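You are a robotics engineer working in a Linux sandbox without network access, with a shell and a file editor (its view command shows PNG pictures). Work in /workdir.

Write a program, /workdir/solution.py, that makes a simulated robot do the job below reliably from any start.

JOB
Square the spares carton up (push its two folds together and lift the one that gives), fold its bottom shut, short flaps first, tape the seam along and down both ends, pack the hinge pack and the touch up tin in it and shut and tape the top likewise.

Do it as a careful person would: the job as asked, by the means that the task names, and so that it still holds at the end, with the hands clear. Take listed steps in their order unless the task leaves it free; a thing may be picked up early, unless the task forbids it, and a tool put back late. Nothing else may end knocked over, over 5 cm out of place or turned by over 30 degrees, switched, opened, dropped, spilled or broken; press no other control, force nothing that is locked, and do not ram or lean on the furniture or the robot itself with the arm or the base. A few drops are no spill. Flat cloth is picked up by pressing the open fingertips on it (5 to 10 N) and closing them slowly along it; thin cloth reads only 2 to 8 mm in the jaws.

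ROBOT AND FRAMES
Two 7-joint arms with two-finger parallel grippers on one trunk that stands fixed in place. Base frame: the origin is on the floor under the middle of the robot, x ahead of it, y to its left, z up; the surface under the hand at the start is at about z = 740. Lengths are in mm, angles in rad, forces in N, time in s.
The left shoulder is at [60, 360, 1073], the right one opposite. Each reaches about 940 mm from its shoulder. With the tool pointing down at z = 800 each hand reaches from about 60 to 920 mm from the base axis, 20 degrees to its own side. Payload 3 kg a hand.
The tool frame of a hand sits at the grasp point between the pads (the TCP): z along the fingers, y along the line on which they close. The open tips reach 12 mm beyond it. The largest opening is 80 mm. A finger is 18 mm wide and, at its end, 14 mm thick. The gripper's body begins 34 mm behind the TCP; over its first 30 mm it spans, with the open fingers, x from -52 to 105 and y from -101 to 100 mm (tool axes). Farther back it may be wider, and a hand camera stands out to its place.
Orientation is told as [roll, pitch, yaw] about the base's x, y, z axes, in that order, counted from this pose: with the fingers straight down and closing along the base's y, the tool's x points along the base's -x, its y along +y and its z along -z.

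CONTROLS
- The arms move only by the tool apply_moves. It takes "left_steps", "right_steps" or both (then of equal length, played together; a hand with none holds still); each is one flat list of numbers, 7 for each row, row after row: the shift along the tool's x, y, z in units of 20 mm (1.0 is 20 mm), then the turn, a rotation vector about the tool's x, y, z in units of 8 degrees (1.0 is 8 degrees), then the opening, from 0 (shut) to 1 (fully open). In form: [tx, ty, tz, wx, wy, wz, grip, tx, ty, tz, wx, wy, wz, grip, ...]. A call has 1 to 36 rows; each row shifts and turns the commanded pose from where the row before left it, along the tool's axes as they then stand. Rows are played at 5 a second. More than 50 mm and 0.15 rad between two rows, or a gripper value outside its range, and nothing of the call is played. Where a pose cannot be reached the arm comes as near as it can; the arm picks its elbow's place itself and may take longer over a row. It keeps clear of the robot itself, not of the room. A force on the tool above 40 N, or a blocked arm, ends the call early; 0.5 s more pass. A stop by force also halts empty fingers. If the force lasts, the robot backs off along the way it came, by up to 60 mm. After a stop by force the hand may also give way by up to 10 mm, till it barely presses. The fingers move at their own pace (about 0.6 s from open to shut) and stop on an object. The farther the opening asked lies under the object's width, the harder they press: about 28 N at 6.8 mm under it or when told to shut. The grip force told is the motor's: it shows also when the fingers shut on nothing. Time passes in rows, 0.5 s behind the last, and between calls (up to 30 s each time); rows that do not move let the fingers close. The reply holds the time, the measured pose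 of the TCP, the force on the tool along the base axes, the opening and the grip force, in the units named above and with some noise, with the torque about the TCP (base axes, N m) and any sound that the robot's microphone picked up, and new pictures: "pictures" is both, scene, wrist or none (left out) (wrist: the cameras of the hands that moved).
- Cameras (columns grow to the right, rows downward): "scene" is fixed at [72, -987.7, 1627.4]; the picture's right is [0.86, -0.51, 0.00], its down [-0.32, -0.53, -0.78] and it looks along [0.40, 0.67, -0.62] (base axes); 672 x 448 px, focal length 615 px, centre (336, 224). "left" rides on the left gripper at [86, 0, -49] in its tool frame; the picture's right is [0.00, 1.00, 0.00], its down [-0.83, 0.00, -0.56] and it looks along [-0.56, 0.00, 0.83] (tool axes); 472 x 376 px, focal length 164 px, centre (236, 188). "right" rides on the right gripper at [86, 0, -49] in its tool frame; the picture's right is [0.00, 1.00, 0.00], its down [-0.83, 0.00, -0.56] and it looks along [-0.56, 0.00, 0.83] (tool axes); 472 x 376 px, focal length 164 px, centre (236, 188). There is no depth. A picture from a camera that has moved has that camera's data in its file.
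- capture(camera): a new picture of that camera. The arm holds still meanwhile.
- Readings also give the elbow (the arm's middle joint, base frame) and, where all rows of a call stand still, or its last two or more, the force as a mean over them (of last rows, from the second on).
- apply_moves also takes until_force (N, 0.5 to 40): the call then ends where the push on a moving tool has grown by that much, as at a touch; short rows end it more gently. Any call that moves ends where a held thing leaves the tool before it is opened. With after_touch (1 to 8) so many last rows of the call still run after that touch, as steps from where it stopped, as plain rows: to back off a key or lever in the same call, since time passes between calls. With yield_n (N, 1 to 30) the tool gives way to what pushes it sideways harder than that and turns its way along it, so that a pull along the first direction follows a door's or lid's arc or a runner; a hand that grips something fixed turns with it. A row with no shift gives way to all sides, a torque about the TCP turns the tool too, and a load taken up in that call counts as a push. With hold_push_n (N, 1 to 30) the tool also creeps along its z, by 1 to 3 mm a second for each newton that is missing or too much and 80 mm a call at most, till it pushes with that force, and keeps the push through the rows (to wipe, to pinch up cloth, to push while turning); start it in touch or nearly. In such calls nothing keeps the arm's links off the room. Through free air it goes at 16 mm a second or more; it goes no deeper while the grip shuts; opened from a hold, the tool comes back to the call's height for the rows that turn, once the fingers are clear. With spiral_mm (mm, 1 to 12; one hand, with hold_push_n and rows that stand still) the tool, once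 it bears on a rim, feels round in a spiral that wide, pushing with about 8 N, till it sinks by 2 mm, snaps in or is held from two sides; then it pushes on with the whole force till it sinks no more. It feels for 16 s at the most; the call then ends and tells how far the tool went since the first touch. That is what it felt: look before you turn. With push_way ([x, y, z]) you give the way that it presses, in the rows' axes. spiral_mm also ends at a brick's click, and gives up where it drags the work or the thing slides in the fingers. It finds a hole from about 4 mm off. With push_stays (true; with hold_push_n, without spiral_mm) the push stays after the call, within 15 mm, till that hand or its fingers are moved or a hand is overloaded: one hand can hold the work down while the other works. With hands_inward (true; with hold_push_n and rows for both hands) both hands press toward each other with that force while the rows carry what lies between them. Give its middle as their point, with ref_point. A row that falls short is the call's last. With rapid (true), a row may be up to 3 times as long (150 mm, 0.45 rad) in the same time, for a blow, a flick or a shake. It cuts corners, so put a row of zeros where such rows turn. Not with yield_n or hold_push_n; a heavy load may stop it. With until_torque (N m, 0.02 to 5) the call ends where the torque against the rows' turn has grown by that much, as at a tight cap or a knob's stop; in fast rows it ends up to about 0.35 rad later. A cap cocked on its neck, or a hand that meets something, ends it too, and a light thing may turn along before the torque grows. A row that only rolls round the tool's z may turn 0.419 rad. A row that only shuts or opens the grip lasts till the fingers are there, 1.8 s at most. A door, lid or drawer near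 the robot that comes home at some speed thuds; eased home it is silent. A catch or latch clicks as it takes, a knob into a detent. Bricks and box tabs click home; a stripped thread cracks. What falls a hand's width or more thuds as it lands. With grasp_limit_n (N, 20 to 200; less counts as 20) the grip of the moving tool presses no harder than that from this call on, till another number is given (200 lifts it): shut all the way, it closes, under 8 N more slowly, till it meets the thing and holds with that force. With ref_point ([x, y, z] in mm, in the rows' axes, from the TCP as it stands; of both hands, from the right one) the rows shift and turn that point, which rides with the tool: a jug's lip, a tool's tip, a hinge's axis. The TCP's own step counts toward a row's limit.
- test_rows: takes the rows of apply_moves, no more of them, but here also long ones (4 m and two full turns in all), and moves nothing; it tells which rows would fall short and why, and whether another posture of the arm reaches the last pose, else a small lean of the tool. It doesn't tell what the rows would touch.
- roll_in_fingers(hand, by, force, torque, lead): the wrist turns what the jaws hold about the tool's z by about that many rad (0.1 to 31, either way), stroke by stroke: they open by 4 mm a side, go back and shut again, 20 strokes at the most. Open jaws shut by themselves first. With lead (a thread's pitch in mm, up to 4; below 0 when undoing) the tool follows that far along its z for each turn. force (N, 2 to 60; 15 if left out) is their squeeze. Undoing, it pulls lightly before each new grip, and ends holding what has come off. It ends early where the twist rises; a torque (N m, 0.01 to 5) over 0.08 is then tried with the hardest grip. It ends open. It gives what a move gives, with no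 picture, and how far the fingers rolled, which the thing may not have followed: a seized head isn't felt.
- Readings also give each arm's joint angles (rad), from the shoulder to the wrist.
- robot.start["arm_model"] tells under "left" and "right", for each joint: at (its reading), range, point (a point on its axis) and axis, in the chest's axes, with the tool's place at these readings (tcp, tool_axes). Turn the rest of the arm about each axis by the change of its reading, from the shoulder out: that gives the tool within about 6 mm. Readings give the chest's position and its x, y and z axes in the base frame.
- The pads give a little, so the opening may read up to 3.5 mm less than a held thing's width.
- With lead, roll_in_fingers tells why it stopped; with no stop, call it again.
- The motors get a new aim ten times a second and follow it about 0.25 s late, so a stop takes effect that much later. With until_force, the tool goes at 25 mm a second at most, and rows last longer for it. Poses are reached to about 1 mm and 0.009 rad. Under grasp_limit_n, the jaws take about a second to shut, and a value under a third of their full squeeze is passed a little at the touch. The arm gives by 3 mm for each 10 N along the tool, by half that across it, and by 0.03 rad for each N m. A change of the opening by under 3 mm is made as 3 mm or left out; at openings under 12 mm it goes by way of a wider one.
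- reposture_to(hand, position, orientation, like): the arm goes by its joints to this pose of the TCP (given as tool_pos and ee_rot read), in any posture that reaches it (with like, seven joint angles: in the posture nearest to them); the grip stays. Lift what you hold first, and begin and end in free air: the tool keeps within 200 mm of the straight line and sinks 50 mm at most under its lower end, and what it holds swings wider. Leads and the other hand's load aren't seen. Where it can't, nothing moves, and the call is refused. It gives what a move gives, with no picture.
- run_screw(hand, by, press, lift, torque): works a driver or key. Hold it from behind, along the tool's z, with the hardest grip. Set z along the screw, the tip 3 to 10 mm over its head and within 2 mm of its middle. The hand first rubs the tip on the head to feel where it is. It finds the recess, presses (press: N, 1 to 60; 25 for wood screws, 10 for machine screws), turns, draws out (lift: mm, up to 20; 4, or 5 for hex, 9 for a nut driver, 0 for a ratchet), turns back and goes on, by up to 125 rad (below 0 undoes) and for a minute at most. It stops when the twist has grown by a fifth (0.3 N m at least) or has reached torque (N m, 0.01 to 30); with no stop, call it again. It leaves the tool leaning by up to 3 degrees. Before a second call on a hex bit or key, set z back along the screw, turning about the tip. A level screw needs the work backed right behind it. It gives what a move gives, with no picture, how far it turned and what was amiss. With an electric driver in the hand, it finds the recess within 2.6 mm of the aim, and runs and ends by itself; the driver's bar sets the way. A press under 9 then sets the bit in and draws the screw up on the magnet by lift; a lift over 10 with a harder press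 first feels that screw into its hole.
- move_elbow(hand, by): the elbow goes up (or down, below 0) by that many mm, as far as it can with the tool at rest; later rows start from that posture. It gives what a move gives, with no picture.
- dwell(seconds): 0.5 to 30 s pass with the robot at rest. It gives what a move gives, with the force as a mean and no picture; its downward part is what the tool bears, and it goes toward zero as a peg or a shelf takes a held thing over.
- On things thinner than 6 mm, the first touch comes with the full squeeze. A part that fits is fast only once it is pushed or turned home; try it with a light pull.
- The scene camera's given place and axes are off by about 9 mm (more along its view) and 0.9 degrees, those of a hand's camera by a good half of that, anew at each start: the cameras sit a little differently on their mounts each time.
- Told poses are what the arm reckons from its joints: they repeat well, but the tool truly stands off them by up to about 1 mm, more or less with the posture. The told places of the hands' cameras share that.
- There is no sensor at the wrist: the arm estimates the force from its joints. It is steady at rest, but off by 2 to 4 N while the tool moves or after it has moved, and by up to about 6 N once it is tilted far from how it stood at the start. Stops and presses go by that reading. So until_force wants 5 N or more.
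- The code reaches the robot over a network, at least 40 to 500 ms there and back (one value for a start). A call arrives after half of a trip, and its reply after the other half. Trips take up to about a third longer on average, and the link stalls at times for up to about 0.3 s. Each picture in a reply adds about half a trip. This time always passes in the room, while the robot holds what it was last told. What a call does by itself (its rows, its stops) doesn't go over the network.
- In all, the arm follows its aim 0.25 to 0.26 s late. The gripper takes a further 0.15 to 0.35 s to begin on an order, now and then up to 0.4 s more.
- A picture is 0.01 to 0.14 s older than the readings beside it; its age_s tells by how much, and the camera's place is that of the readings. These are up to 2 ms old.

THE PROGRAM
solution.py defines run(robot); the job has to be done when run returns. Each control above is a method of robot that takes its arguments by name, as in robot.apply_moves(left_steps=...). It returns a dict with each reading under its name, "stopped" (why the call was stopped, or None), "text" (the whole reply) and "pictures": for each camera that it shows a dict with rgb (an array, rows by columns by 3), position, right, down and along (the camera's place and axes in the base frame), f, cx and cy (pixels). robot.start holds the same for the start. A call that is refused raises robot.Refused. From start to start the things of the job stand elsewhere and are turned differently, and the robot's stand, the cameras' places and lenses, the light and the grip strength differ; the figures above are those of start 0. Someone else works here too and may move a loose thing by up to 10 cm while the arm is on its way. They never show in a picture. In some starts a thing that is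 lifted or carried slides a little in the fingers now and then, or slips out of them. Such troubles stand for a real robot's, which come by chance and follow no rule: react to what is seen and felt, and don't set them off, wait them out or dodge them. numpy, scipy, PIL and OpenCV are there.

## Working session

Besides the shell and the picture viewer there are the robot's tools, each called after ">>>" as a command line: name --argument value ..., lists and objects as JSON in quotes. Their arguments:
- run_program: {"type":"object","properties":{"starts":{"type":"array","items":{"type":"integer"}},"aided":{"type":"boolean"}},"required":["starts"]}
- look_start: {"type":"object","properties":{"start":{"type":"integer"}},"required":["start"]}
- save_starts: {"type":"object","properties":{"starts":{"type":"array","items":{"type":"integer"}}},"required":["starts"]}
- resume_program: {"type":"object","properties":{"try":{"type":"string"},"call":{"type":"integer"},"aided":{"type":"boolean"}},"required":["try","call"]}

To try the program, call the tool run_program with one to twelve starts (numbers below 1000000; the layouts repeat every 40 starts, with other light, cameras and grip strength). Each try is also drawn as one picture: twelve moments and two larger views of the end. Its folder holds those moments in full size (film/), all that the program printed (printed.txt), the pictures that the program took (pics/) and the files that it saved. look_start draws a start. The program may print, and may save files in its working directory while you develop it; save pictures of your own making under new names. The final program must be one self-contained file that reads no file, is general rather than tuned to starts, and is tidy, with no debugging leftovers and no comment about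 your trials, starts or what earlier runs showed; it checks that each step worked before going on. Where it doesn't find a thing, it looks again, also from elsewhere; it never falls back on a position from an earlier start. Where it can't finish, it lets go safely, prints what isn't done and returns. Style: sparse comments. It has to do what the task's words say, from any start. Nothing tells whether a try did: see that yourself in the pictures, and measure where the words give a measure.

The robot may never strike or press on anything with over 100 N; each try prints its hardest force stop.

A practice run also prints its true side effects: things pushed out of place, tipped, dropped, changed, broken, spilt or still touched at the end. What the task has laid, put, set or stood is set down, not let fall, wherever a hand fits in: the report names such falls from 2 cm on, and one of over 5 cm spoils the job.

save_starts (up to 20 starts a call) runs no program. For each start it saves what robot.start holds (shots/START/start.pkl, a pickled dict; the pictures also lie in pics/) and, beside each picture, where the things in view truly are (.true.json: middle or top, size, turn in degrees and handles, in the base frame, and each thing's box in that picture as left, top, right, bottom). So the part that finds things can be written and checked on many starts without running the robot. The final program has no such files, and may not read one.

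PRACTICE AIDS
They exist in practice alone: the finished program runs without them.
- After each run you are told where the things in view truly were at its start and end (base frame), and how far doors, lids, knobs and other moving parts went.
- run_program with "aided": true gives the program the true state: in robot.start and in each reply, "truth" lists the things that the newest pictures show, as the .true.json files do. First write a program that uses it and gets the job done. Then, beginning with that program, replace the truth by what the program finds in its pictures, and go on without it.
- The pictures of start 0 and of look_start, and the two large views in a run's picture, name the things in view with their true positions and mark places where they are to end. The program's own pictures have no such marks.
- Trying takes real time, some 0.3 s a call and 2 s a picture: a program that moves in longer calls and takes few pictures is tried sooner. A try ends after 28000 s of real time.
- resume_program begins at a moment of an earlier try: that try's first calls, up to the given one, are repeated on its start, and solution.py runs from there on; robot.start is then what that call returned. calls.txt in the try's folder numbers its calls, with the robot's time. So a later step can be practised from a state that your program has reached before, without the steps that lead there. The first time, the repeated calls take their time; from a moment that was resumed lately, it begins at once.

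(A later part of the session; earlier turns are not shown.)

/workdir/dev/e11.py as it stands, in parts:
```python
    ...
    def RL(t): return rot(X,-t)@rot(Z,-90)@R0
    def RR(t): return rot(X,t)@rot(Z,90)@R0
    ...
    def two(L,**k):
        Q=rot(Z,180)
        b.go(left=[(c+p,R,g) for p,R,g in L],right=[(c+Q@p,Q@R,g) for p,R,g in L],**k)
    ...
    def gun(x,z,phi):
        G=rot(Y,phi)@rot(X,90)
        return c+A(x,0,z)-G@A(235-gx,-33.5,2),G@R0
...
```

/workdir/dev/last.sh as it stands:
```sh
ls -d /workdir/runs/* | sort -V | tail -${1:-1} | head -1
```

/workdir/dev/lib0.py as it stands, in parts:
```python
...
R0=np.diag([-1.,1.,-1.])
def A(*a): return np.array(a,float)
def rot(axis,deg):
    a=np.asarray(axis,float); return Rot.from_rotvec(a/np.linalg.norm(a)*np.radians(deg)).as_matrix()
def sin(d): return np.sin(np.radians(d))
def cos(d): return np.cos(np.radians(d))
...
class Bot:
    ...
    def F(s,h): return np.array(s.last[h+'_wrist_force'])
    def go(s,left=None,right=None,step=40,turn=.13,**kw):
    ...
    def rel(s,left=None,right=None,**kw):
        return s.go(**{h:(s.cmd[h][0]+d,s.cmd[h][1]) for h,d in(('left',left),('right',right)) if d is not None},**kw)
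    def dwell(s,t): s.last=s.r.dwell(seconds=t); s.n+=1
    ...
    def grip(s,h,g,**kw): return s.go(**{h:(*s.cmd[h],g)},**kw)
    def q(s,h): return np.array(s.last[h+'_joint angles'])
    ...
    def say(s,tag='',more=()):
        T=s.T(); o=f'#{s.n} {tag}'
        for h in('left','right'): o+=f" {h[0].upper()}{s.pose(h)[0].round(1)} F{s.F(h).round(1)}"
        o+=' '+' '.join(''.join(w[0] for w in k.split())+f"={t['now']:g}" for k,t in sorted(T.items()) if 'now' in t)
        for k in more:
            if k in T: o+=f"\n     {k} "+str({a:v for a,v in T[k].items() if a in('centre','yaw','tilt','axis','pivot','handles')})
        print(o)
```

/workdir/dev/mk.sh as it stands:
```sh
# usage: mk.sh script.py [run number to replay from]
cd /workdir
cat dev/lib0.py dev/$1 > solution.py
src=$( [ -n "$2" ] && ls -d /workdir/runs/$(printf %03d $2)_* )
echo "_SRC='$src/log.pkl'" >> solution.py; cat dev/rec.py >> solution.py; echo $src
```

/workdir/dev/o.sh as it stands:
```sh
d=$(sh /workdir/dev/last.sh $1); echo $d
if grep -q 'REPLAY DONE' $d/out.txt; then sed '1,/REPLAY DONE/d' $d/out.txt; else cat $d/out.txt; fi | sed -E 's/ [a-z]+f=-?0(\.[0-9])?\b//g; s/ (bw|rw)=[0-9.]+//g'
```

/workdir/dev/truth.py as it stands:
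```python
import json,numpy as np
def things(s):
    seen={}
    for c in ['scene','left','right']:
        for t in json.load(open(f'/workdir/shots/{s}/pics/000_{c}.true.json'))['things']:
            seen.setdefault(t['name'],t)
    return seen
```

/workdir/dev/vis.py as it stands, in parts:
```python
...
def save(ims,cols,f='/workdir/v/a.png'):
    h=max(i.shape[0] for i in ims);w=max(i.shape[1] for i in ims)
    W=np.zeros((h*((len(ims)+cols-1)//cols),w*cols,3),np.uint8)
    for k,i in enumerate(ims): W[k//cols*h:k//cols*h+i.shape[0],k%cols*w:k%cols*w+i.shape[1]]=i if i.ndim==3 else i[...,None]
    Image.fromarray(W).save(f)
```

>>> resume_program --try "024_start36" --call 113 --aided true

```text
start 36: the program ran to its end; ended at 242 s after 3 calls; force stops 0; side effects: spares carton back bottom is still touched; spares gun is still touched; picture: runs/026_start36/film.png
truly, at the start (base frame, mm): spares carton middle [650.0, 40.0, 742.0], turned -90.0 degrees; hinge pack middle [604.0, 305.0, 760.0], turned -20.0 degrees; spares carton inside top [608.0, 40.0, 813.0], turned -90.0 degrees; touch up tin middle [780.0, 295.0, 769.0], turned -169.0 degrees; spares carton back bottom flap middle [566.0, -100.0, 751.0], turned to 0.0 degrees (shut 90.0, open 0.0); spares carton back wall middle [650.0, -100.0, 751.0], turned to 178.0 degrees (shut 90.0, open 0.0); thumb screw middle [535.0, 610.0, 758.0], turned -90.0 degrees; spares carton front bottom flap middle [566.0, 40.0, 742.0], turned to 0.0 degrees (shut 90.0, open 0.0); spares carton back top flap middle [734.0, -100.0, 751.0], turned to 0.0 degrees (shut 90.0, open 0.0); spares carton left bottom flap middle [570.0, 70.0, 748.0], turned to 0.0 degrees (shut 90.0, open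 0.0); spares carton left wall middle [650.0, 70.0, 748.0], turned to 2.0 degrees (shut 90.0, open 0.0); blue tape gun middle [659.0, -346.0, 769.0], turned 10.0 degrees; fault current switch middle [635.0, 640.0, 778.0], turned -90.0 degrees; spares carton front top flap middle [734.0, 40.0, 742.0], turned to 0.0 degrees (shut 90.0, open 0.0); spares carton left top flap middle [730.0, 70.0, 748.0], turned to 0.0 degrees (shut 90.0, open 0.0); circuit breaker middle [635.0, 575.0, 778.0], turned -90.0 degrees
truly, at the end (base frame, mm): hinge pack middle [604.0, 305.0, 760.0], turned -20.0 degrees; touch up tin middle [780.0, 295.0, 769.0], turned -169.0 degrees; spares carton back bottom flap middle [606.0, 18.0, 907.0], turned to 90.3 degrees (shut 90.0, open 0.0); blue tape gun middle [435.0, -28.0, 990.0], turned -1.0 degrees; spares carton back wall middle [603.0, 53.0, 859.0], turned to 90.2 degrees (shut 90.0, open 0.0); spares carton left bottom flap middle [542.0, -24.0, 903.0], turned to 89.9 degrees (shut 90.0, open 0.0); spares carton front bottom flap middle [611.0, -54.0, 907.0], turned to 90.2 degrees (shut 90.0, open 0.0); spares carton left wall middle [507.0, -26.0, 859.0], turned to 89.8 degrees (shut 90.0, open 0.0); spares carton back top flap middle [603.0, 54.0, 775.0], turned to -0.6 degrees (shut 90.0, open 0.0); spares carton left top flap middle [507.0, -26.0, 779.0], turned to 0.0 degrees (shut 90.0, open 0.0); spares carton leaflet middle [989.0, -40.0, 873.0], turned -90.0 degrees
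truly, parts that move: spares carton back bottom flap turns from 90 (shut) to 0 (open) degrees: 0 at the start, 0 to 90.3 on the way, 90.3 at the end; spares carton back wall turns from 90 (shut) to 0 (open) degrees: 178 at the start, 90.2 to 178 on the way, 90.2 at the end; spares carton front bottom flap turns from 90 (shut) to 0 (open) degrees: 0 at the start, 0 to 90.3 on the way, 90.2 at the end; spares carton back top flap turns from 90 (shut) to 0 (open) degrees: 0 at the start, -0.7 to 0 on the way, -0.6 at the end; spares carton left bottom flap turns from 90 (shut) to 0 (open) degrees: 0 at the start, 0 to 90 on the way, 89.9 at the end; spares carton left wall turns from 90 (shut) to 0 (open) degrees: 2 at the start, 2 to 89.8 on the way, 89.8 at the end; spares carton front top flap turns from 90 (shut) to 0 (open) degrees: 0 at the start, 0 to 0 on the way, 0 at the end; spares carton left top flap turns from 90 (shut) to 0 (open) degrees: 0 at the start, 0 to 0 on the way, 0 at the end
```

```bash
cd /workdir; sh dev/o.sh | sed -E 's/ bbf.*//; s/, .axis.*//'
```

```text
/workdir/runs/026_start36
#113 z-58 L[581.3  33.4 923.4] F[ 2.6 -0.2  9.5] R[366.7 -26.5 985.1] F[-5.5 -0.8 -2.2]
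#114 phi39 L[581.3  33.4 923.4] F[2.6 0.  9.5] R[374.9 -26.7 993.7] F[-2.1 -1.3 -3.4]
     left wall {'centre': [507.0, -26.0, 859.0]
#115 phi43 L[581.3  33.4 923.4] F[ 2.2 -0.1  9.8] R[ 385.2  -26.2 1002.5] F[-2.   0.6 -2.7]
     left wall {'centre': [507.0, -26.0, 859.0]
  [116] heard: snap
#116 phi47 L[581.3  33.5 923.4] F[2.2 0.  9.6] R[ 395.   -25.9 1009.5] F[-3.7 -1.4 -2.4]
     left wall {'centre': [507.0, -26.0, 859.0]
```

```bash
cd /workdir
cat dev/e11.py > dev/e12.py; cat >> dev/e12.py <<'E'
    b.go(right=[gun(-140,-55,47),gun(-140,60,47)],step=15); b.rel(left=60*Z,step=10)
    p=o+G@A(gx,0,-2); R=G@R0; p1,R1=b.cmd['right']
    b.go(right=[(p1+A(100,-300,0),R1),(p+150*Z,R),(p+20*Z,R)]); b.go(right=(p,R),step=4); b.grip('right',.7); b.rel(right=150*Z,pictures='both'); b.say('gun',['blue tape gun','front wall','back wall'])
    def side(s,c,hw,rho,t,g):
        H=rot(Y,rho)@np.array([Z,np.cross(-s*Y,Z),-s*Y]).T; R=H@rot(Y,-t); k=9*np.sign(t)
        return c+s*hw*Y+H@A(k,0,0)-R@A(k,0,12),R,g
    def both(L,**k):
        b.go(left=[side(1,*a) for a in L],right=[side(-1,*a) for a in L],**k)
    c=A(607,-18,859)
    b.go(left=(c+A(0,130,100),RL(30)),right=(c+A(0,-130,100),RR(30)),pictures='both')
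    for t,g,hw in((-25,.8,68),(-25,.8,62),(0,.8,68),(0,0,68)):
        both([(c,100,180,t,g),(c,80,180,t,g)]); both([(c,hw,180,t,g)],step=3); b.say(f'sq {t} {g}',['front wall'])
        both([(c+15*Z,hw,180,t,g)],step=5); b.say('lift',['front wall']); b.dwell(3); b.say('3s',['front wall'])
        both([(c,hw,180,t,g),(c,80,180,t,g)],step=4)
E
sh dev/mk.sh e12.py 26
```

```text
/workdir/runs/026_start36
```

>>> resume_program --try "026_start36" --call 116 --aided true

```text
start 36: the program ran to its end; ended at 301 s after 27 calls; force stops 0; side effects: none; picture: runs/027_start36/film.png
truly, at the start (base frame, mm): spares carton middle [650.0, 40.0, 742.0], turned -90.0 degrees; hinge pack middle [604.0, 305.0, 760.0], turned -20.0 degrees; spares carton inside top [608.0, 40.0, 813.0], turned -90.0 degrees; touch up tin middle [780.0, 295.0, 769.0], turned -169.0 degrees; spares carton back bottom flap middle [566.0, -100.0, 751.0], turned to 0.0 degrees (shut 90.0, open 0.0); spares carton back wall middle [650.0, -100.0, 751.0], turned to 178.0 degrees (shut 90.0, open 0.0); thumb screw middle [535.0, 610.0, 758.0], turned -90.0 degrees; spares carton front bottom flap middle [566.0, 40.0, 742.0], turned to 0.0 degrees (shut 90.0, open 0.0); spares carton back top flap middle [734.0, -100.0, 751.0], turned to 0.0 degrees (shut 90.0, open 0.0); spares carton left bottom flap middle [570.0, 70.0, 748.0], turned to 0.0 degrees (shut 90.0, open 0.0); spares carton left wall middle [650.0, 70.0, 748.0], turned to 2.0 degrees (shut 90.0, open 0.0); blue tape gun middle [659.0, -346.0, 769.0], turned 10.0 degrees; fault current switch middle [635.0, 640.0, 778.0], turned -90.0 degrees; spares carton front top flap middle [734.0, 40.0, 742.0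], turned to 0.0 degrees (shut 90.0, open 0.0); spares carton left top flap middle [730.0, 70.0, 748.0], turned to 0.0 degrees (shut 90.0, open 0.0); circuit breaker middle [635.0, 575.0, 778.0], turned -90.0 degrees
truly, at the end (base frame, mm): spares carton middle [611.0, -90.0, 859.0], turned -2.0 degrees; hinge pack middle [604.0, 305.0, 760.0], turned -20.0 degrees; spares carton inside top [613.0, -18.0, 901.0], turned -2.0 degrees; touch up tin middle [780.0, 295.0, 769.0], turned -169.0 degrees; spares carton back wall middle [616.0, 53.0, 859.0], turned to 90.2 degrees (shut 90.0, open 0.0); spares carton front bottom flap middle [612.0, -55.0, 907.0], turned to 90.1 degrees (shut 90.0, open 0.0); spares carton back bottom flap middle [615.0, 18.0, 907.0], turned to 90.1 degrees (shut 90.0, open 0.0); spares carton back top flap middle [616.0, 53.0, 775.0], turned to 0.0 degrees (shut 90.0, open 0.0); spares carton front top flap middle [611.0, -90.0, 775.0], turned to 0.6 degrees (shut 90.0, open 0.0); spares carton right wall middle [715.0, -22.0, 859.0], turned to 89.8 degrees (shut 90.0, open 0.0); spares carton right top flap middle [715.0, -22.0, 779.0], turned to 0.0 degrees (shut 90.0, open 0.0); blue tape gun middle [657.0, -347.0, 769.0], turned 10.0 degrees; spares carton leaflet middle [989.0, -40.0, 873.0], turned -90.0 degrees
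truly, parts that move: spares carton back bottom flap turns from 90 (shut) to 0 (open) degrees: 0 at the start, 0 to 90.3 on the way, 90.1 at the end; spares carton back wall turns from 90 (shut) to 0 (open) degrees: 178 at the start, 90.2 to 178 on the way, 90.2 at the end; spares carton front bottom flap turns from 90 (shut) to 0 (open) degrees: 0 at the start, 0 to 90.3 on the way, 90.1 at the end; spares carton back top flap turns from 90 (shut) to 0 (open) degrees: 0 at the start, -0.7 to 0.2 on the way, 0 at the end; spares carton left bottom flap turns from 90 (shut) to 0 (open) degrees: 0 at the start, 0 to 89.9 on the way, 89.8 at the end; spares carton left wall turns from 90 (shut) to 0 (open) degrees: 2 at the start, 2 to 89.8 on the way, 89.8 at the end; spares carton front top flap turns from 90 (shut) to 0 (open) degrees: 0 at the start, 0 to 0.7 on the way, 0.6 at the end; spares carton left top flap turns from 90 (shut) to 0 (open) degrees: 0 at the start, 0 to 0 on the way, 0 at the end
```

```bash
cd /workdir; sh dev/o.sh | sed -E 's/ bbf.*//; s/, .axis.*//'
```

```text
/workdir/runs/027_start36
  [116] heard: snap
#116 phi47 L[581.3  33.5 923.4] F[2.2 0.  9.6] R[ 395.   -25.9 1009.5] F[-3.7 -1.4 -2.4]
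     left wall {'centre': [507.0, -26.0, 859.0]
#122 gun L[579.3  32.8 976.7] F[-1.1 -0.4 -2.7] R[ 619.2 -371.5  917.8] F[ 0.  -0.4  0.1]
     blue tape gun {'centre': [657.0, -347.0, 769.0], 'yaw': 10.0, 'tilt': 0, 'handles': [[569.0, -381.0, 769.0]]}
     front wall {'centre': [613.0, -90.0, 859.0], 'yaw': 5.0, 'tilt': 90}
     back wall {'centre': [602.0, 53.0, 859.0]
#125 sq -25 0.8 L[607.   69.8 864.8] F[-1.5  9.6 -4.3] R[ 607.3 -106.7  866.1] F[ 1.1 -7.6 -0.7]
     front wall {'centre': [611.0, -90.0, 859.0], 'yaw': 0.0, 'tilt': 90}
#126 lift L[607.4  69.4 879.4] F[-1.9  9.1 -6. ] R[ 606.6 -106.8  879.9] F[ 0.8 -7.9  0.4]
     front wall {'centre': [610.0, -90.0, 859.0], 'yaw': 0.0, 'tilt': 90}
#127 3s L[607.3  69.4 879.4] F[-1.9  9.  -6. ] R[ 606.9 -106.7  881. ] F[ 0.  -7.9  0.5]
     front wall {'centre': [610.0, -90.0, 859.0], 'yaw': 0.0, 'tilt': 90}
#130 sq -25 0.8 L[608.6  69.8 864. ] F[-2.1 17.7 -5.1] R[ 608.1 -106.2  866. ] F[ -0.2 -17.7   0. ]
     front wall {'centre': [610.0, -90.0, 859.0], 'yaw': 0.0, 'tilt': 90}
#131 lift L[608.7  70.1 879.3] F[-2.3 18.2 -6. ] R[ 608.1 -106.2  880.5] F[ -0.5 -17.5  -0.7]
     front wall {'centre': [610.0, -90.0, 859.0], 'yaw': 0.0, 'tilt': 90}
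#132 3s L[608.7  70.1 879.3] F[-2.2 18.2 -6. ] R[ 608.  -106.2  880.5] F[ -0.6 -17.7  -0.7]
     front wall {'centre': [610.0, -90.0, 859.0], 'yaw': 0.0, 'tilt': 90}
#135 sq 0 0.8 L[606.8  67.3 859.4] F[-1.8  9.8 -5.3] R[ 606.5 -104.1  860. ] F[-2.4 -8.3  1.2]
     front wall {'centre': [611.0, -90.0, 859.0], 'yaw': 0.0, 'tilt': 90}
#136 lift L[607.5  67.3 873.5] F[-1.6  9.2 -7.6] R[ 606.9 -103.9  874.1] F[ 0.  -8.8 -1.4]
     front wall {'centre': [611.0, -90.0, 873.0], 'yaw': 0.0, 'tilt': 90}
#137 3s L[607.5  67.3 873.5] F[-1.8  9.2 -7.6] R[ 606.8 -103.8  874.3] F[ 0.2 -8.6 -1.3]
     front wall {'centre': [611.0, -90.0, 874.0], 'yaw': 0.0, 'tilt': 90}
#140 sq 0 0 L[606.8  67.3 859.2] F[-3.  10.3 -4.5] R[ 607.4 -104.   860. ] F[ 2.8 -8.1  1.5]
     front wall {'centre': [612.0, -90.0, 859.0], 'yaw': -2.0, 'tilt': 90}
#141 lift L[607.1  67.2 872.7] F[-2.2  9.7 -8.3] R[ 607.8 -104.3  873.8] F[ 1.1 -8.6 -0.5]
     front wall {'centre': [612.0, -90.0, 873.0], 'yaw': -2.0, 'tilt': 90}
#142 3s L[607.1  67.1 872.7] F[-2.3  9.8 -8.4] R[ 607.8 -104.3  873.8] F[ 0.9 -8.6 -0.5]
     front wall {'centre': [612.0, -90.0, 873.0], 'yaw': -2.0, 'tilt': 90}
```

```bash
cd /workdir
python3 - <<'E'
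e=open('dev/e12.py').read()
head=e[:e.index("    for t,g,hw in((-25")]
open('dev/h12.py','w').write(head)
open('dev/e13.py','w').write(head+'''    c=c+20*Z
    for rho,t,g,hw in((180,-3,.8,68),(180,-6,.8,68),(180,-10,.8,68),(180,-15,.8,68),(180,-40,.8,68),(180,-80,.8,68),(180,-88,.8,68),(180,8,.8,68)):
        dz=Z*(12 if t<-60 else 0)
        both([(c+dz,100,rho,t,g),(c+dz,80,rho,t,g)]); both([(c+dz,hw,rho,t,g)],step=3)
        both([(c+dz+15*Z,hw,rho,t,g)],step=5); b.say(f'lift {t}',['front wall'])
        both([(c+dz,hw,rho,t,g),(c+dz,80,rho,t,g)],step=4)
''')
E
sh dev/mk.sh e13.py 27
```

```text
/workdir/runs/027_start36
```

>>> resume_program --try "027_start36" --call 123 --aided true

```text
start 36: the program ran to its end; ended at 308 s after 29 calls; force stops 1, the hardest at 46 N; side effects: none; picture: runs/028_start36/film.png
truly, at the start (base frame, mm): spares carton middle [650.0, 40.0, 742.0], turned -90.0 degrees; hinge pack middle [604.0, 305.0, 760.0], turned -20.0 degrees; spares carton inside top [608.0, 40.0, 813.0], turned -90.0 degrees; touch up tin middle [780.0, 295.0, 769.0], turned -169.0 degrees; spares carton back bottom flap middle [566.0, -100.0, 751.0], turned to 0.0 degrees (shut 90.0, open 0.0); spares carton back wall middle [650.0, -100.0, 751.0], turned to 178.0 degrees (shut 90.0, open 0.0); thumb screw middle [535.0, 610.0, 758.0], turned -90.0 degrees; spares carton front bottom flap middle [566.0, 40.0, 742.0], turned to 0.0 degrees (shut 90.0, open 0.0); spares carton back top flap middle [734.0, -100.0, 751.0], turned to 0.0 degrees (shut 90.0, open 0.0); spares carton left bottom flap middle [570.0, 70.0, 748.0], turned to 0.0 degrees (shut 90.0, open 0.0); spares carton left wall middle [650.0, 70.0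, 748.0], turned to 2.0 degrees (shut 90.0, open 0.0); blue tape gun middle [659.0, -346.0, 769.0], turned 10.0 degrees; fault current switch middle [635.0, 640.0, 778.0], turned -90.0 degrees; spares carton front top flap middle [734.0, 40.0, 742.0], turned to 0.0 degrees (shut 90.0, open 0.0); spares carton left top flap middle [730.0, 70.0, 748.0], turned to 0.0 degrees (shut 90.0, open 0.0); circuit breaker middle [635.0, 575.0, 778.0], turned -90.0 degrees
truly, at the end (base frame, mm): spares carton middle [604.0, -89.0, 859.0], turned 0.0 degrees; hinge pack middle [604.0, 305.0, 760.0], turned -20.0 degrees; spares carton inside top [605.0, -17.0, 901.0], turned 0.0 degrees; touch up tin middle [780.0, 295.0, 769.0], turned -169.0 degrees; spares carton back wall middle [605.0, 55.0, 859.0], turned to 90.1 degrees (shut 90.0, open 0.0); spares carton back bottom flap middle [605.0, 19.0, 907.0], turned to 90.1 degrees (shut 90.0, open 0.0); spares carton front bottom flap middle [605.0, -53.0, 907.0], turned to 90.1 degrees (shut 90.0, open 0.0); spares carton back top flap middle [605.0, 55.0, 775.0], turned to -0.6 degrees (shut 90.0, open 0.0); spares carton front top flap middle [604.0, -89.0, 775.0], turned to 0.6 degrees (shut 90.0, open 0.0); spares carton right wall middle [707.0, -17.0, 859.0], turned to 89.9 degrees (shut 90.0, open 0.0); spares carton right top flap middle [707.0, -18.0, 779.0], turned to 0.0 degrees (shut 90.0, open 0.0); spares carton left top flap middle [503.0, -17.0, 779.0], turned to 0.0 degrees (shut 90.0, open 0.0); spares carton leaflet middle [989.0, -40.0, 873.0], turned -90.0 degrees
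truly, parts that move: spares carton back bottom flap turns from 90 (shut) to 0 (open) degrees: 0 at the start, 0 to 90.3 on the way, 90.1 at the end; spares carton back wall turns from 90 (shut) to 0 (open) degrees: 178 at the start, 90.1 to 178 on the way, 90.1 at the end; spares carton front bottom flap turns from 90 (shut) to 0 (open) degrees: 0 at the start, 0 to 90.3 on the way, 90.1 at the end; spares carton back top flap turns from 90 (shut) to 0 (open) degrees: 0 at the start, -0.7 to 1.7 on the way, -0.6 at the end; spares carton left bottom flap turns from 90 (shut) to 0 (open) degrees: 0 at the start, 0 to 89.9 on the way, 89.8 at the end; spares carton left wall turns from 90 (shut) to 0 (open) degrees: 2 at the start, 2 to 89.9 on the way, 89.9 at the end; spares carton front top flap turns from 90 (shut) to 0 (open) degrees: 0 at the start, -0.3 to 0.7 on the way, 0.6 at the end; spares carton left top flap turns from 90 (shut) to 0 (open) degrees: 0 at the start, 0 to 0 on the way, 0 at the end
CRASH
```

```bash
cd /workdir; sh dev/o.sh | sed -E 's/ bbf.*//; s/, .axis.*//'
```

```text
/workdir/runs/028_start36
#126 lift -3 L[610.   69.3 894. ] F[ 1.9 11.  -7.6] R[ 605.  -104.2  894.6] F[-4.7 -8.9 -1. ]
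     front wall {'centre': [612.0, -89.0, 873.0], 'yaw': 2.0, 'tilt': 90}
#130 lift -6 L[609.2  69.5 895.3] F[ 3.5  9.6 -7.6] R[ 604.3 -104.5  895.1] F[-4.4 -8.7  0.5]
     front wall {'centre': [610.0, -89.0, 873.0], 'yaw': 2.0, 'tilt': 90}
#134 lift -10 L[609.3  69.7 896.4] F[ 4.2  9.9 -6.4] R[ 605.6 -104.9  896. ] F[-4.7 -8.7 -1.7]
     front wall {'centre': [610.0, -89.0, 873.0], 'yaw': 2.0, 'tilt': 90}
#138 lift -15 L[608.8  70.  897.3] F[ 2.4  8.9 -7.3] R[ 605.7 -105.1  897.5] F[-4.8 -7.1 -1.3]
     front wall {'centre': [609.0, -89.0, 873.0], 'yaw': 1.0, 'tilt': 90}
#142 lift -40 L[607.3  69.6 904.1] F[-1.1  9.2 -4.3] R[ 606.9 -107.   904.3] F[-0.2 -9.8  0.1]
     front wall {'centre': [605.0, -90.0, 859.0], 'yaw': 0.0, 'tilt': 90}
#146 lift -80 L[606.9  60.9 926.5] F[ 0.2 -0.1 -2.4] R[606.3 -98.1 926.4] F[ 0.4 -0.9 -0.7]
     front wall {'centre': [605.0, -90.0, 859.0], 'yaw': 0.0, 'tilt': 90}
#150 lift -88 L[606.3  60.  927.1] F[-0.1 -1.  -1. ] R[606.  -96.4 928. ] F[-1.3 -0.5 -0.6]
     front wall {'centre': [604.0, -87.0, 859.0], 'yaw': 0.0, 'tilt': 90}
  [152] stopped in row 7 (left hand): the force on the tool passed its limit at 46 N (the readings are from after the stop); the commanded pose is now the measured one
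Traceback (most recent call last):
  File "solution.py", line 269, in run
    try: _run(_Rec(robot,_SRC))
         ~~~~^^^^^^^^^^^^^^^^^^
  File "solution.py", line 230, in run
    both([(c+dz,100,rho,t,g),(c+dz,80,rho,t,g)]); both([(c+dz,hw,rho,t,g)],step=3)
    ~~~~^^^^^^^^^^^^^^^^^^^^^^^^^^^^^^^^^^^^^^^^
  File "solution.py", line 224, in both
    b.go(left=[side(1,*a) for a in L],right=[side(-1,*a) for a in L],**k)
    ~~~~^^^^^^^^^^^^^^^^^^^^^^^^^^^^^^^^^^^^^^^^^^^^^^^^^^^^^^^^^^^^^^^^^
  File "solution.py", line 56, in go
    assert 'passed its limit' not in s.last['text']
           ^^^^^^^^^^^^^^^^^^^^^^^^^^^^^^^^^^^^^^^^
AssertionError
```

```bash
cd /workdir
cat > dev/plot.py <<'E'
import sys; sys.path.insert(0,'dev')
from truth import *; from lib0 import *; import cv2
from vis import save
ims=[];sc=.2
for s in range(40):
    T=things(s); im=np.full((150,300,3),255,np.uint8)
    def P(p): return (int(round((780-p[1])*sc)),int(round((1130-p[0])*sc)))
    def box(c,sz,yaw,col):
        R=rot(Z,yaw); cv2.polylines(im,[np.array([P(A(*c)+R@A(a*sz[0]/2,b*sz[1]/2,0)) for a,b in((1,1),(1,-1),(-1,-1),(-1,1))])],True,col,1,cv2.LINE_AA)
    for n,t in T.items():
        if n=='spares carton':
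            R=rot(Z,t['yaw']); c=A(*t['centre'])+R@A(70,0,0); box(c,(340,236),t['yaw'],(160,100,0)); cv2.circle(im,P(c+R@A(-150,-98,0)),2,(255,0,0),-1)
        elif 'size' in t: box(t['centre'],t['size'],t['yaw'],{'blue tape gun':(0,0,255),'hinge pack':(200,0,200),'touch up tin':(0,160,160)}.get(n,(120,120,120)))
    cv2.drawMarker(im,P((600,0)),(0,0,0),0,6); cv2.putText(im,str(s),(2,12),0,.45,(0,0,0)); im[-1]=im[:,-1]=0
    ims.append(im)
save(ims,5)
E
python3 dev/plot.py
```

```text
Traceback (most recent call last):
  File "/workdir/dev/plot.py", line 13, in <module>
    elif 'size' in t: box(t['centre'],t['size'],t['yaw'],{'blue tape gun':(0,0,255),'hinge pack':(200,0,200),'touch up tin':(0,160,160)}.get(n,(120,120,120)))
                          ~^^^^^^^^^^
KeyError: 'centre'
```

View /workdir/v/a.png

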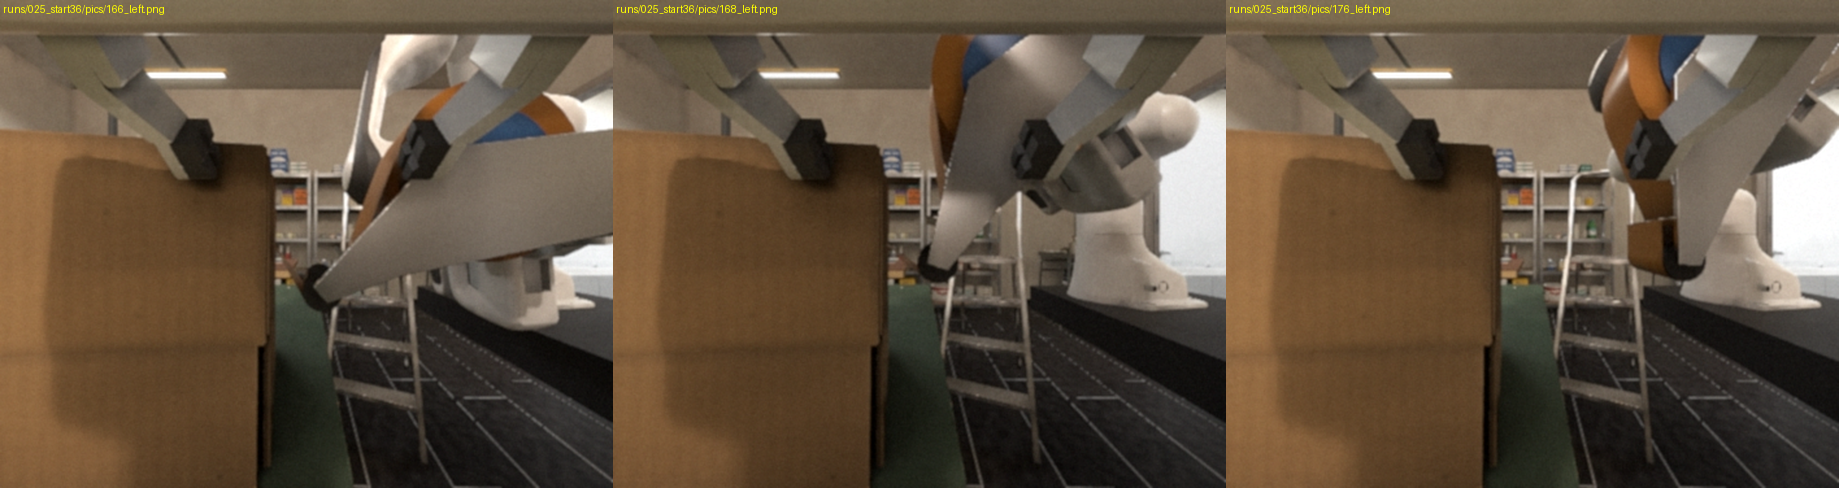

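```bash
cd /workdir; sed -i "s/elif 'size' in t: box(t\['centre'\],t\['size'\],t\['yaw'\]/elif 'size' in t and 'centre' in t: box(t['centre'],t['size'],t['yaw']/" dev/plot.py; python3 dev/plot.py; python3 - <<'E'
import sys; sys.path.insert(0,'dev')
from truth import *
seen={}
for s in range(40):
    for n,t in things(s).items(): seen.setdefault(n,(s,t))
for n,(s,t) in seen.items():
    if 'flap' not in n and 'wall' not in n: print(s,{k:v for k,v in t.items() if k not in('box','tilt')})
E
```

```text
0 {'name': 'hinge pack', 'centre': [542.0, 132.0, 760.0], 'size': [50.0, 90.0, 40.0], 'yaw': 125.0, 'foot_top_z': [740.0, 780.0]}
0 {'name': 'spares carton inside', 'top': [663.0, -199.0, 813.0], 'size': [188.0, 128.0], 'yaw': -100.0}
0 {'name': 'touch up tin', 'centre': [648.0, 19.0, 769.0], 'size': [56.0, 56.0, 58.0], 'yaw': -95.0, 'foot_top_z': [740.0, 798.0]}
0 {'name': 'circuit breaker', 'centre': [635.0, 325.0, 778.0], 'size': [18.0, 82.0, 75.0], 'yaw': -90.0, 'foot_top_z': [740.0, 815.0]}
0 {'name': 'thumb screw', 'centre': [535.0, 410.0, 758.0], 'size': [24.0, 24.0, 28.0], 'yaw': -90.0, 'foot_top_z': [744.0, 772.0]}
0 {'name': 'blue tape gun', 'centre': [699.0, -536.0, 769.0], 'size': [307.0, 125.0, 58.0], 'yaw': -9.0, 'foot_top_z': [740.0, 798.0], 'handles': [[604.0, -539.0, 769.0]]}
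1 {'name': 'spares carton', 'centre': [651.0, -21.0, 742.0], 'size': [200.0, 96.0, 4.0], 'yaw': -89.0, 'foot_top_z': [740.0, 743.0]}
4 {'name': 'fault current switch', 'centre': [685.0, 540.0, 778.0], 'size': [36.0, 82.0, 75.0], 'yaw': -90.0, 'foot_top_z': [740.0, 815.0]}
28 {'name': 'spares carton leaflet', 'centre': [989.0, -40.0, 873.0], 'size': [420.0, 193.0, 265.0], 'yaw': -90.0, 'foot_top_z': [740.0, 1005.0]}
```

View /workdir/v/a.png

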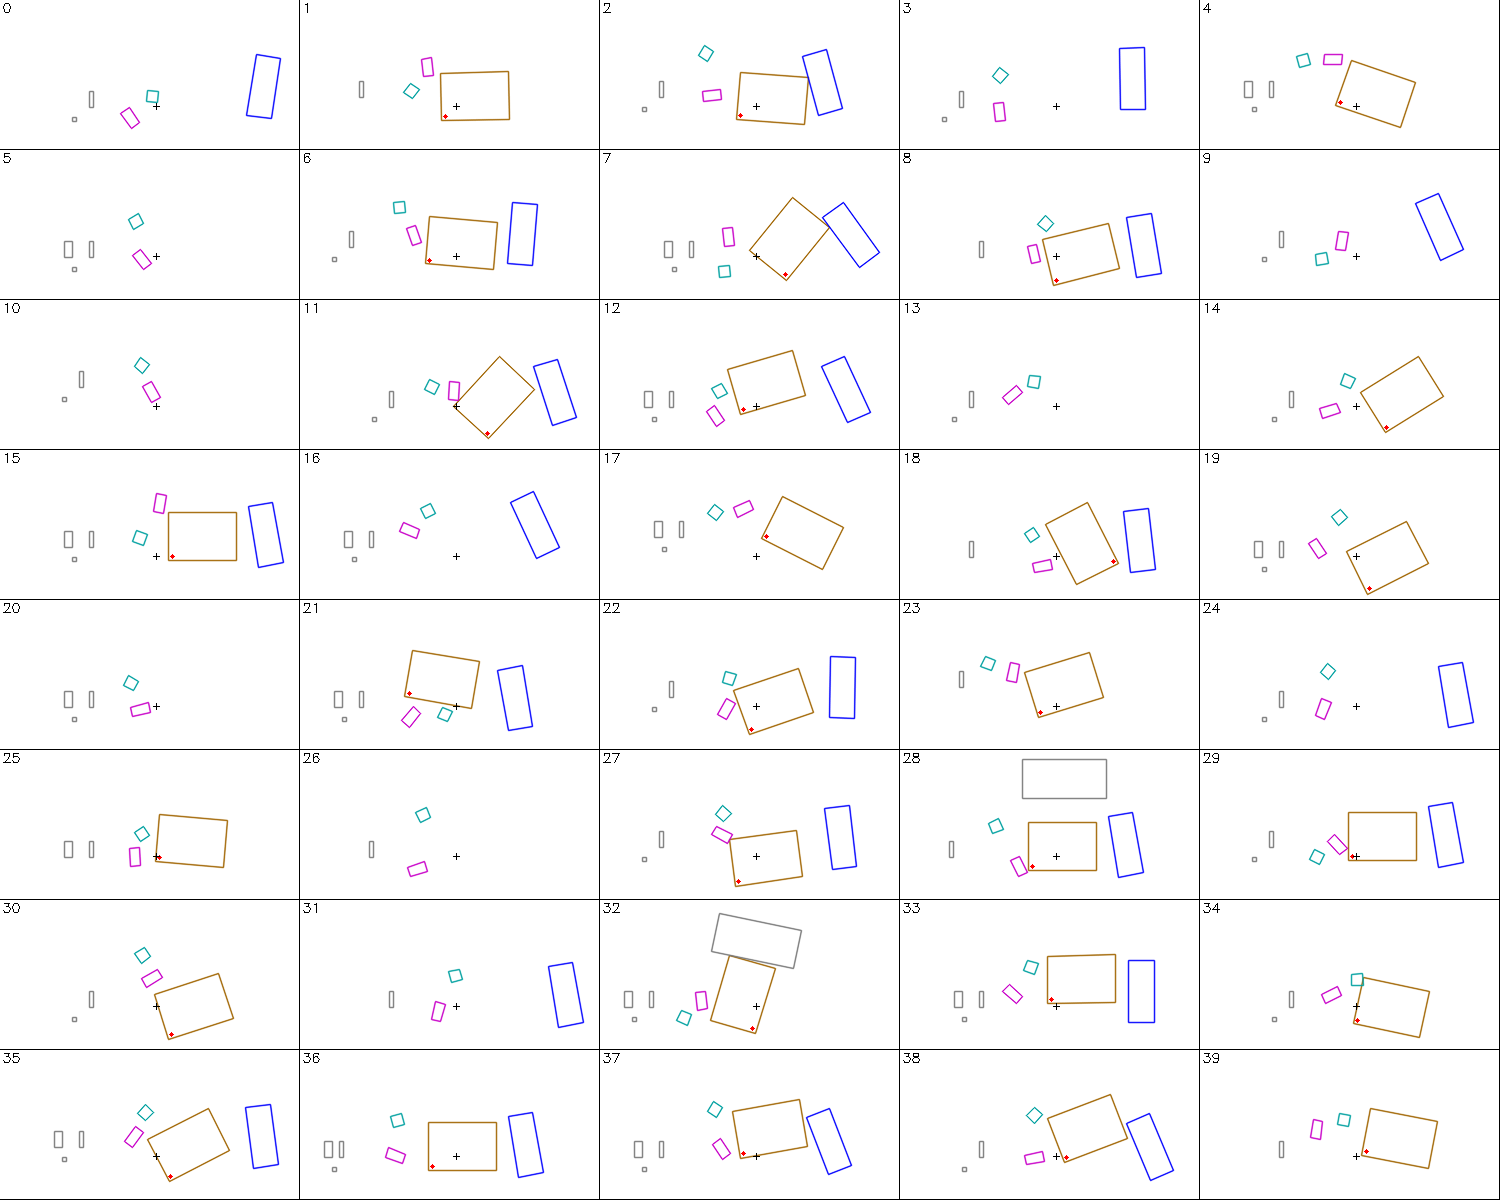

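```bash
cd /workdir
cat dev/h12.py > dev/e14.py; cat >> dev/e14.py <<'E'
    g0=A(607-40,-18,885)
    both([(g0,100,180,0,.8),(g0,80,180,0,.8)]); both([(g0,68,180,0,.8)],step=3)
    both([(g0+10*Z,68,180,0,.8)]+[(A(g0[0]+(676-g0[0])*a/90,-18,750+143.5*sin(a)+145*cos(a)),68,180+a,0,.8) for a in range(5,91,5)],step=12); b.say('rolled',['front wall'])
    g1=A(676,-18,884); both([(g1,68,270,0,.8),(g1,80,270,0,.8)],step=3); both([(g1+20*Z,130,270,0,.8)],pictures='both'); b.say('down',['front wall','left wall']); print(b.q('left'),b.q('right'))
    w=A(*b.T()['left wall']['centre']); pg=w+A(-114+16,0,0); e0=A(w[0]+50,w[1],740)
    b.go(left=[(A(600,170,1020),RL(30),.7),(A(470,0,1000),RL(0))],right=[(A(620,-200,1000),RR(30)),(A(560,-330,1050),RR(0))])
    b.go(left=(pg-50*X,Rg)); print(b.q('left'))
    b.go(left=(pg,Rg),step=15); b.grip('left',0,grasp_limit_n=20)
    def roll(a):
        e1=A(e0[0]-(e0[0]-496.5)*a/90,w[1],740+min(a,90-a,6))
        return e1+rot(Y,a)@(pg-e0),rot(Y,a)@Rg
    b.go(left=[roll(t) for t in range(5,91,5)]); b.say('up',['front wall']); b.grip('left',.5); b.rel(left=60*Z,pictures='both'); b.say('rel',['front wall','back wall'])
    T=b.T(); c=(A(*T['front wall']['centre'])+A(*T['back wall']['centre']))/2+48*Z; print(c)
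    def sp(v,z,t=20): return A(0,v,z)-RL(t)@A(9,0,12),RL(t),.8
    two([sp(100,110),sp(58,100),sp(58,45)],step=20)
    for a1 in(30,60,80,100,120):
        two([sp(71.75+50*sin(a)-2*cos(a),50*cos(a)+2*sin(a),20 if a<70 else 5) for a in range(a1-20,a1+1,10)],step=5); b.say(f'spread{a1}')
        if b.F('left')[2]>14: break
    two([sp(110,90,10)],step=8,pictures='both'); b.say('up',['front wall'])
E
sh dev/mk.sh e14.py 27
```

```text
/workdir/runs/027_start36
```

>>> resume_program --try "027_start36" --call 123 --aided true

```text
start 36: the program ran to its end; ended at 311 s after 19 calls; force stops 0; side effects: none; picture: runs/029_start36/film.png
truly, at the start (base frame, mm): spares carton middle [650.0, 40.0, 742.0], turned -90.0 degrees; hinge pack middle [604.0, 305.0, 760.0], turned -20.0 degrees; spares carton inside top [608.0, 40.0, 813.0], turned -90.0 degrees; touch up tin middle [780.0, 295.0, 769.0], turned -169.0 degrees; spares carton back bottom flap middle [566.0, -100.0, 751.0], turned to 0.0 degrees (shut 90.0, open 0.0); spares carton back wall middle [650.0, -100.0, 751.0], turned to 178.0 degrees (shut 90.0, open 0.0); thumb screw middle [535.0, 610.0, 758.0], turned -90.0 degrees; spares carton front bottom flap middle [566.0, 40.0, 742.0], turned to 0.0 degrees (shut 90.0, open 0.0); spares carton back top flap middle [734.0, -100.0, 751.0], turned to 0.0 degrees (shut 90.0, open 0.0); spares carton left bottom flap middle [570.0, 70.0, 748.0], turned to 0.0 degrees (shut 90.0, open 0.0); spares carton left wall middle [650.0, 70.0, 748.0], turned to 2.0 degrees (shut 90.0, open 0.0); blue tape gun middle [659.0, -346.0, 769.0], turned 10.0 degrees; fault current switch middle [635.0, 640.0, 778.0], turned -90.0 degrees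; spares carton front top flap middle [734.0, 40.0, 742.0], turned to 0.0 degrees (shut 90.0, open 0.0); spares carton left top flap middle [730.0, 70.0, 748.0], turned to 0.0 degrees (shut 90.0, open 0.0); circuit breaker middle [635.0, 575.0, 778.0], turned -90.0 degrees
truly, at the end (base frame, mm): spares carton middle [600.0, -88.0, 790.0], turned -180.0 degrees; hinge pack middle [604.0, 305.0, 760.0], turned -20.0 degrees; touch up tin middle [780.0, 295.0, 769.0], turned -169.0 degrees; spares carton front top flap middle [600.0, -120.0, 854.0], turned to -63.3 degrees (shut 90.0, open 0.0); spares carton back top flap middle [599.0, 88.0, 854.0], turned to -63.7 degrees (shut 90.0, open 0.0); spares carton back wall middle [600.0, 56.0, 790.0], turned to 90.1 degrees (shut 90.0, open 0.0); spares carton left top flap middle [702.0, -15.0, 870.0], turned to -0.1 degrees (shut 90.0, open 0.0); spares carton right top flap middle [498.0, -16.0, 870.0], turned to 0.3 degrees (shut 90.0, open 0.0); spares carton left wall middle [702.0, -15.0, 790.0], turned to 89.9 degrees (shut 90.0, open 0.0); spares carton right wall middle [498.0, -16.0, 790.0], turned to 89.9 degrees (shut 90.0, open 0.0); spares carton front bottom flap middle [600.0, -52.0, 742.0], turned to 90.2 degrees (shut 90.0, open 0.0); spares carton back bottom flap middle [600.0, 20.0, 742.0], turned to 90.2 degrees (shut 90.0, open 0.0); spares carton left bottom flap middle [666.0, -16.0, 746.0], turned to 89.8 degrees (shut 90.0, open 0.0); spares carton right bottom flap middle [534.0, -16.0, 746.0], turned to 89.8 degrees (shut 90.0, open 0.0); blue tape gun middle [657.0, -347.0, 769.0], turned 10.0 degrees; spares carton leaflet middle [989.0, -40.0, 873.0], turned -90.0 degrees
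truly, parts that move: spares carton back bottom flap turns from 90 (shut) to 0 (open) degrees: 0 at the start, 0 to 90.2 on the way, 90.2 at the end; spares carton back wall turns from 90 (shut) to 0 (open) degrees: 178 at the start, 90.1 to 178 on the way, 90.1 at the end; spares carton front bottom flap turns from 90 (shut) to 0 (open) degrees: 0 at the start, 0 to 90.2 on the way, 90.2 at the end; spares carton back top flap turns from 90 (shut) to 0 (open) degrees: 0 at the start, -124.5 to 0 on the way, -63.7 at the end; spares carton left bottom flap turns from 90 (shut) to 0 (open) degrees: 0 at the start, 0 to 89.9 on the way, 89.8 at the end; spares carton left wall turns from 90 (shut) to 0 (open) degrees: 2 at the start, 2 to 89.9 on the way, 89.9 at the end; spares carton front top flap turns from 90 (shut) to 0 (open) degrees: 0 at the start, -123.9 to 0.7 on the way, -63.3 at the end; spares carton left top flap turns from 90 (shut) to 0 (open) degrees: 0 at the start, -0.2 to 0 on the way, -0.1 at the end
```

```bash
cd /workdir; sh dev/o.sh | sed -E 's/ [a-z]bf=[0-9.]+//g; s/, .axis.*//'
```

```text
/workdir/runs/029_start36
#126 rolled L[675.9  68.4 890.3] F[-1.4  8.4 -9.6] R[ 676.  -103.5  895.1] F[ 0.  -8.6  4.5] lw=89.9
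     front wall {'centre': [649.0, -88.0, 849.0], 'yaw': 82.0, 'tilt': 89}
#128 down L[675.9 125.2 904.5] F[-1.6  2.  -6.6] R[ 675.2 -161.5  904.7] F[-0.7 -0.3  0.3] lw=89.9
     front wall {'centre': [649.0, -89.0, 843.0], 'yaw': 90.0, 'tilt': 90}
     left wall {'centre': [649.0, -17.0, 945.0]
[-0.04  0.77  0.1   1.77  1.56  1.49 -0.96] [-0.18  0.78  0.19  1.77  1.46  1.49 -0.96]
[ 0.8   0.35  0.17  2.38 -2.15  1.38  1.19]
#133 up L[701.4 -15.8 889.1] F[-0.8 -1.8 -0.4] R[ 560.1 -332.1 1050.3] F[-0.2 -1.8 -1. ] lw=89.9
     front wall {'centre': [601.0, -88.0, 791.0], 'yaw': -180.0, 'tilt': 90}
#135 rel L[702.2 -15.6 948.3] F[-1.2 -0.8 -0.4] R[ 560.3 -332.2 1050.1] F[ 0.3 -1.4 -0.9] lw=89.9
     front wall {'centre': [601.0, -88.0, 790.0], 'yaw': -180.0, 'tilt': 90}
     back wall {'centre': [600.0, 56.0, 790.0]
[600.5 -16.  838. ]
#137 spread30 L[600.6  74.2 898.7] F[-0.8 -9.   1.8] R[ 599.9 -106.1  899.4] F[0.1 5.2 1.9] btf=-28.1 ftf=-27.2 lw=89.9
#138 spread60 L[600.8  93.8 881.3] F[-1.3 -5.1  3.3] R[ 601.1 -126.   882.9] F[-0.4  3.7  4.7] btf=-57.9 ftf=-56.2 lw=89.9
#139 spread80 L[601.5  97.6 865.5] F[ 0.  -2.   6.4] R[ 601.  -130.5  865.3] F[-1.2 -0.1  4.5] btf=-75.7 ftf=-76.3 lw=89.9
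#140 spread100 L[601.3  99.5 847.7] F[-2.2 -0.3  6.2] R[ 601.3 -132.4  847.7] F[-0.3 -3.7  5. ] btf=-95.3 ftf=-95.6 lw=89.9
#141 spread120 L[601.5  94.5 831.2] F[-0.5  1.5  6.9] R[ 601.4 -127.5  831.5] F[-0.6 -3.9  5.4] btf=-124.5 ftf=-123.9 lw=89.9
#142 up L[600.4  88.8 941.7] F[-1.3 -0.2 -2.6] R[ 600.2 -120.8  941.6] F[ 1.1 -0.1 -1.7] btf=-63.7 ftf=-63.3 lw=89.9
     front wall {'centre': [600.0, -88.0, 790.0], 'yaw': -180.0, 'tilt': 90}
```

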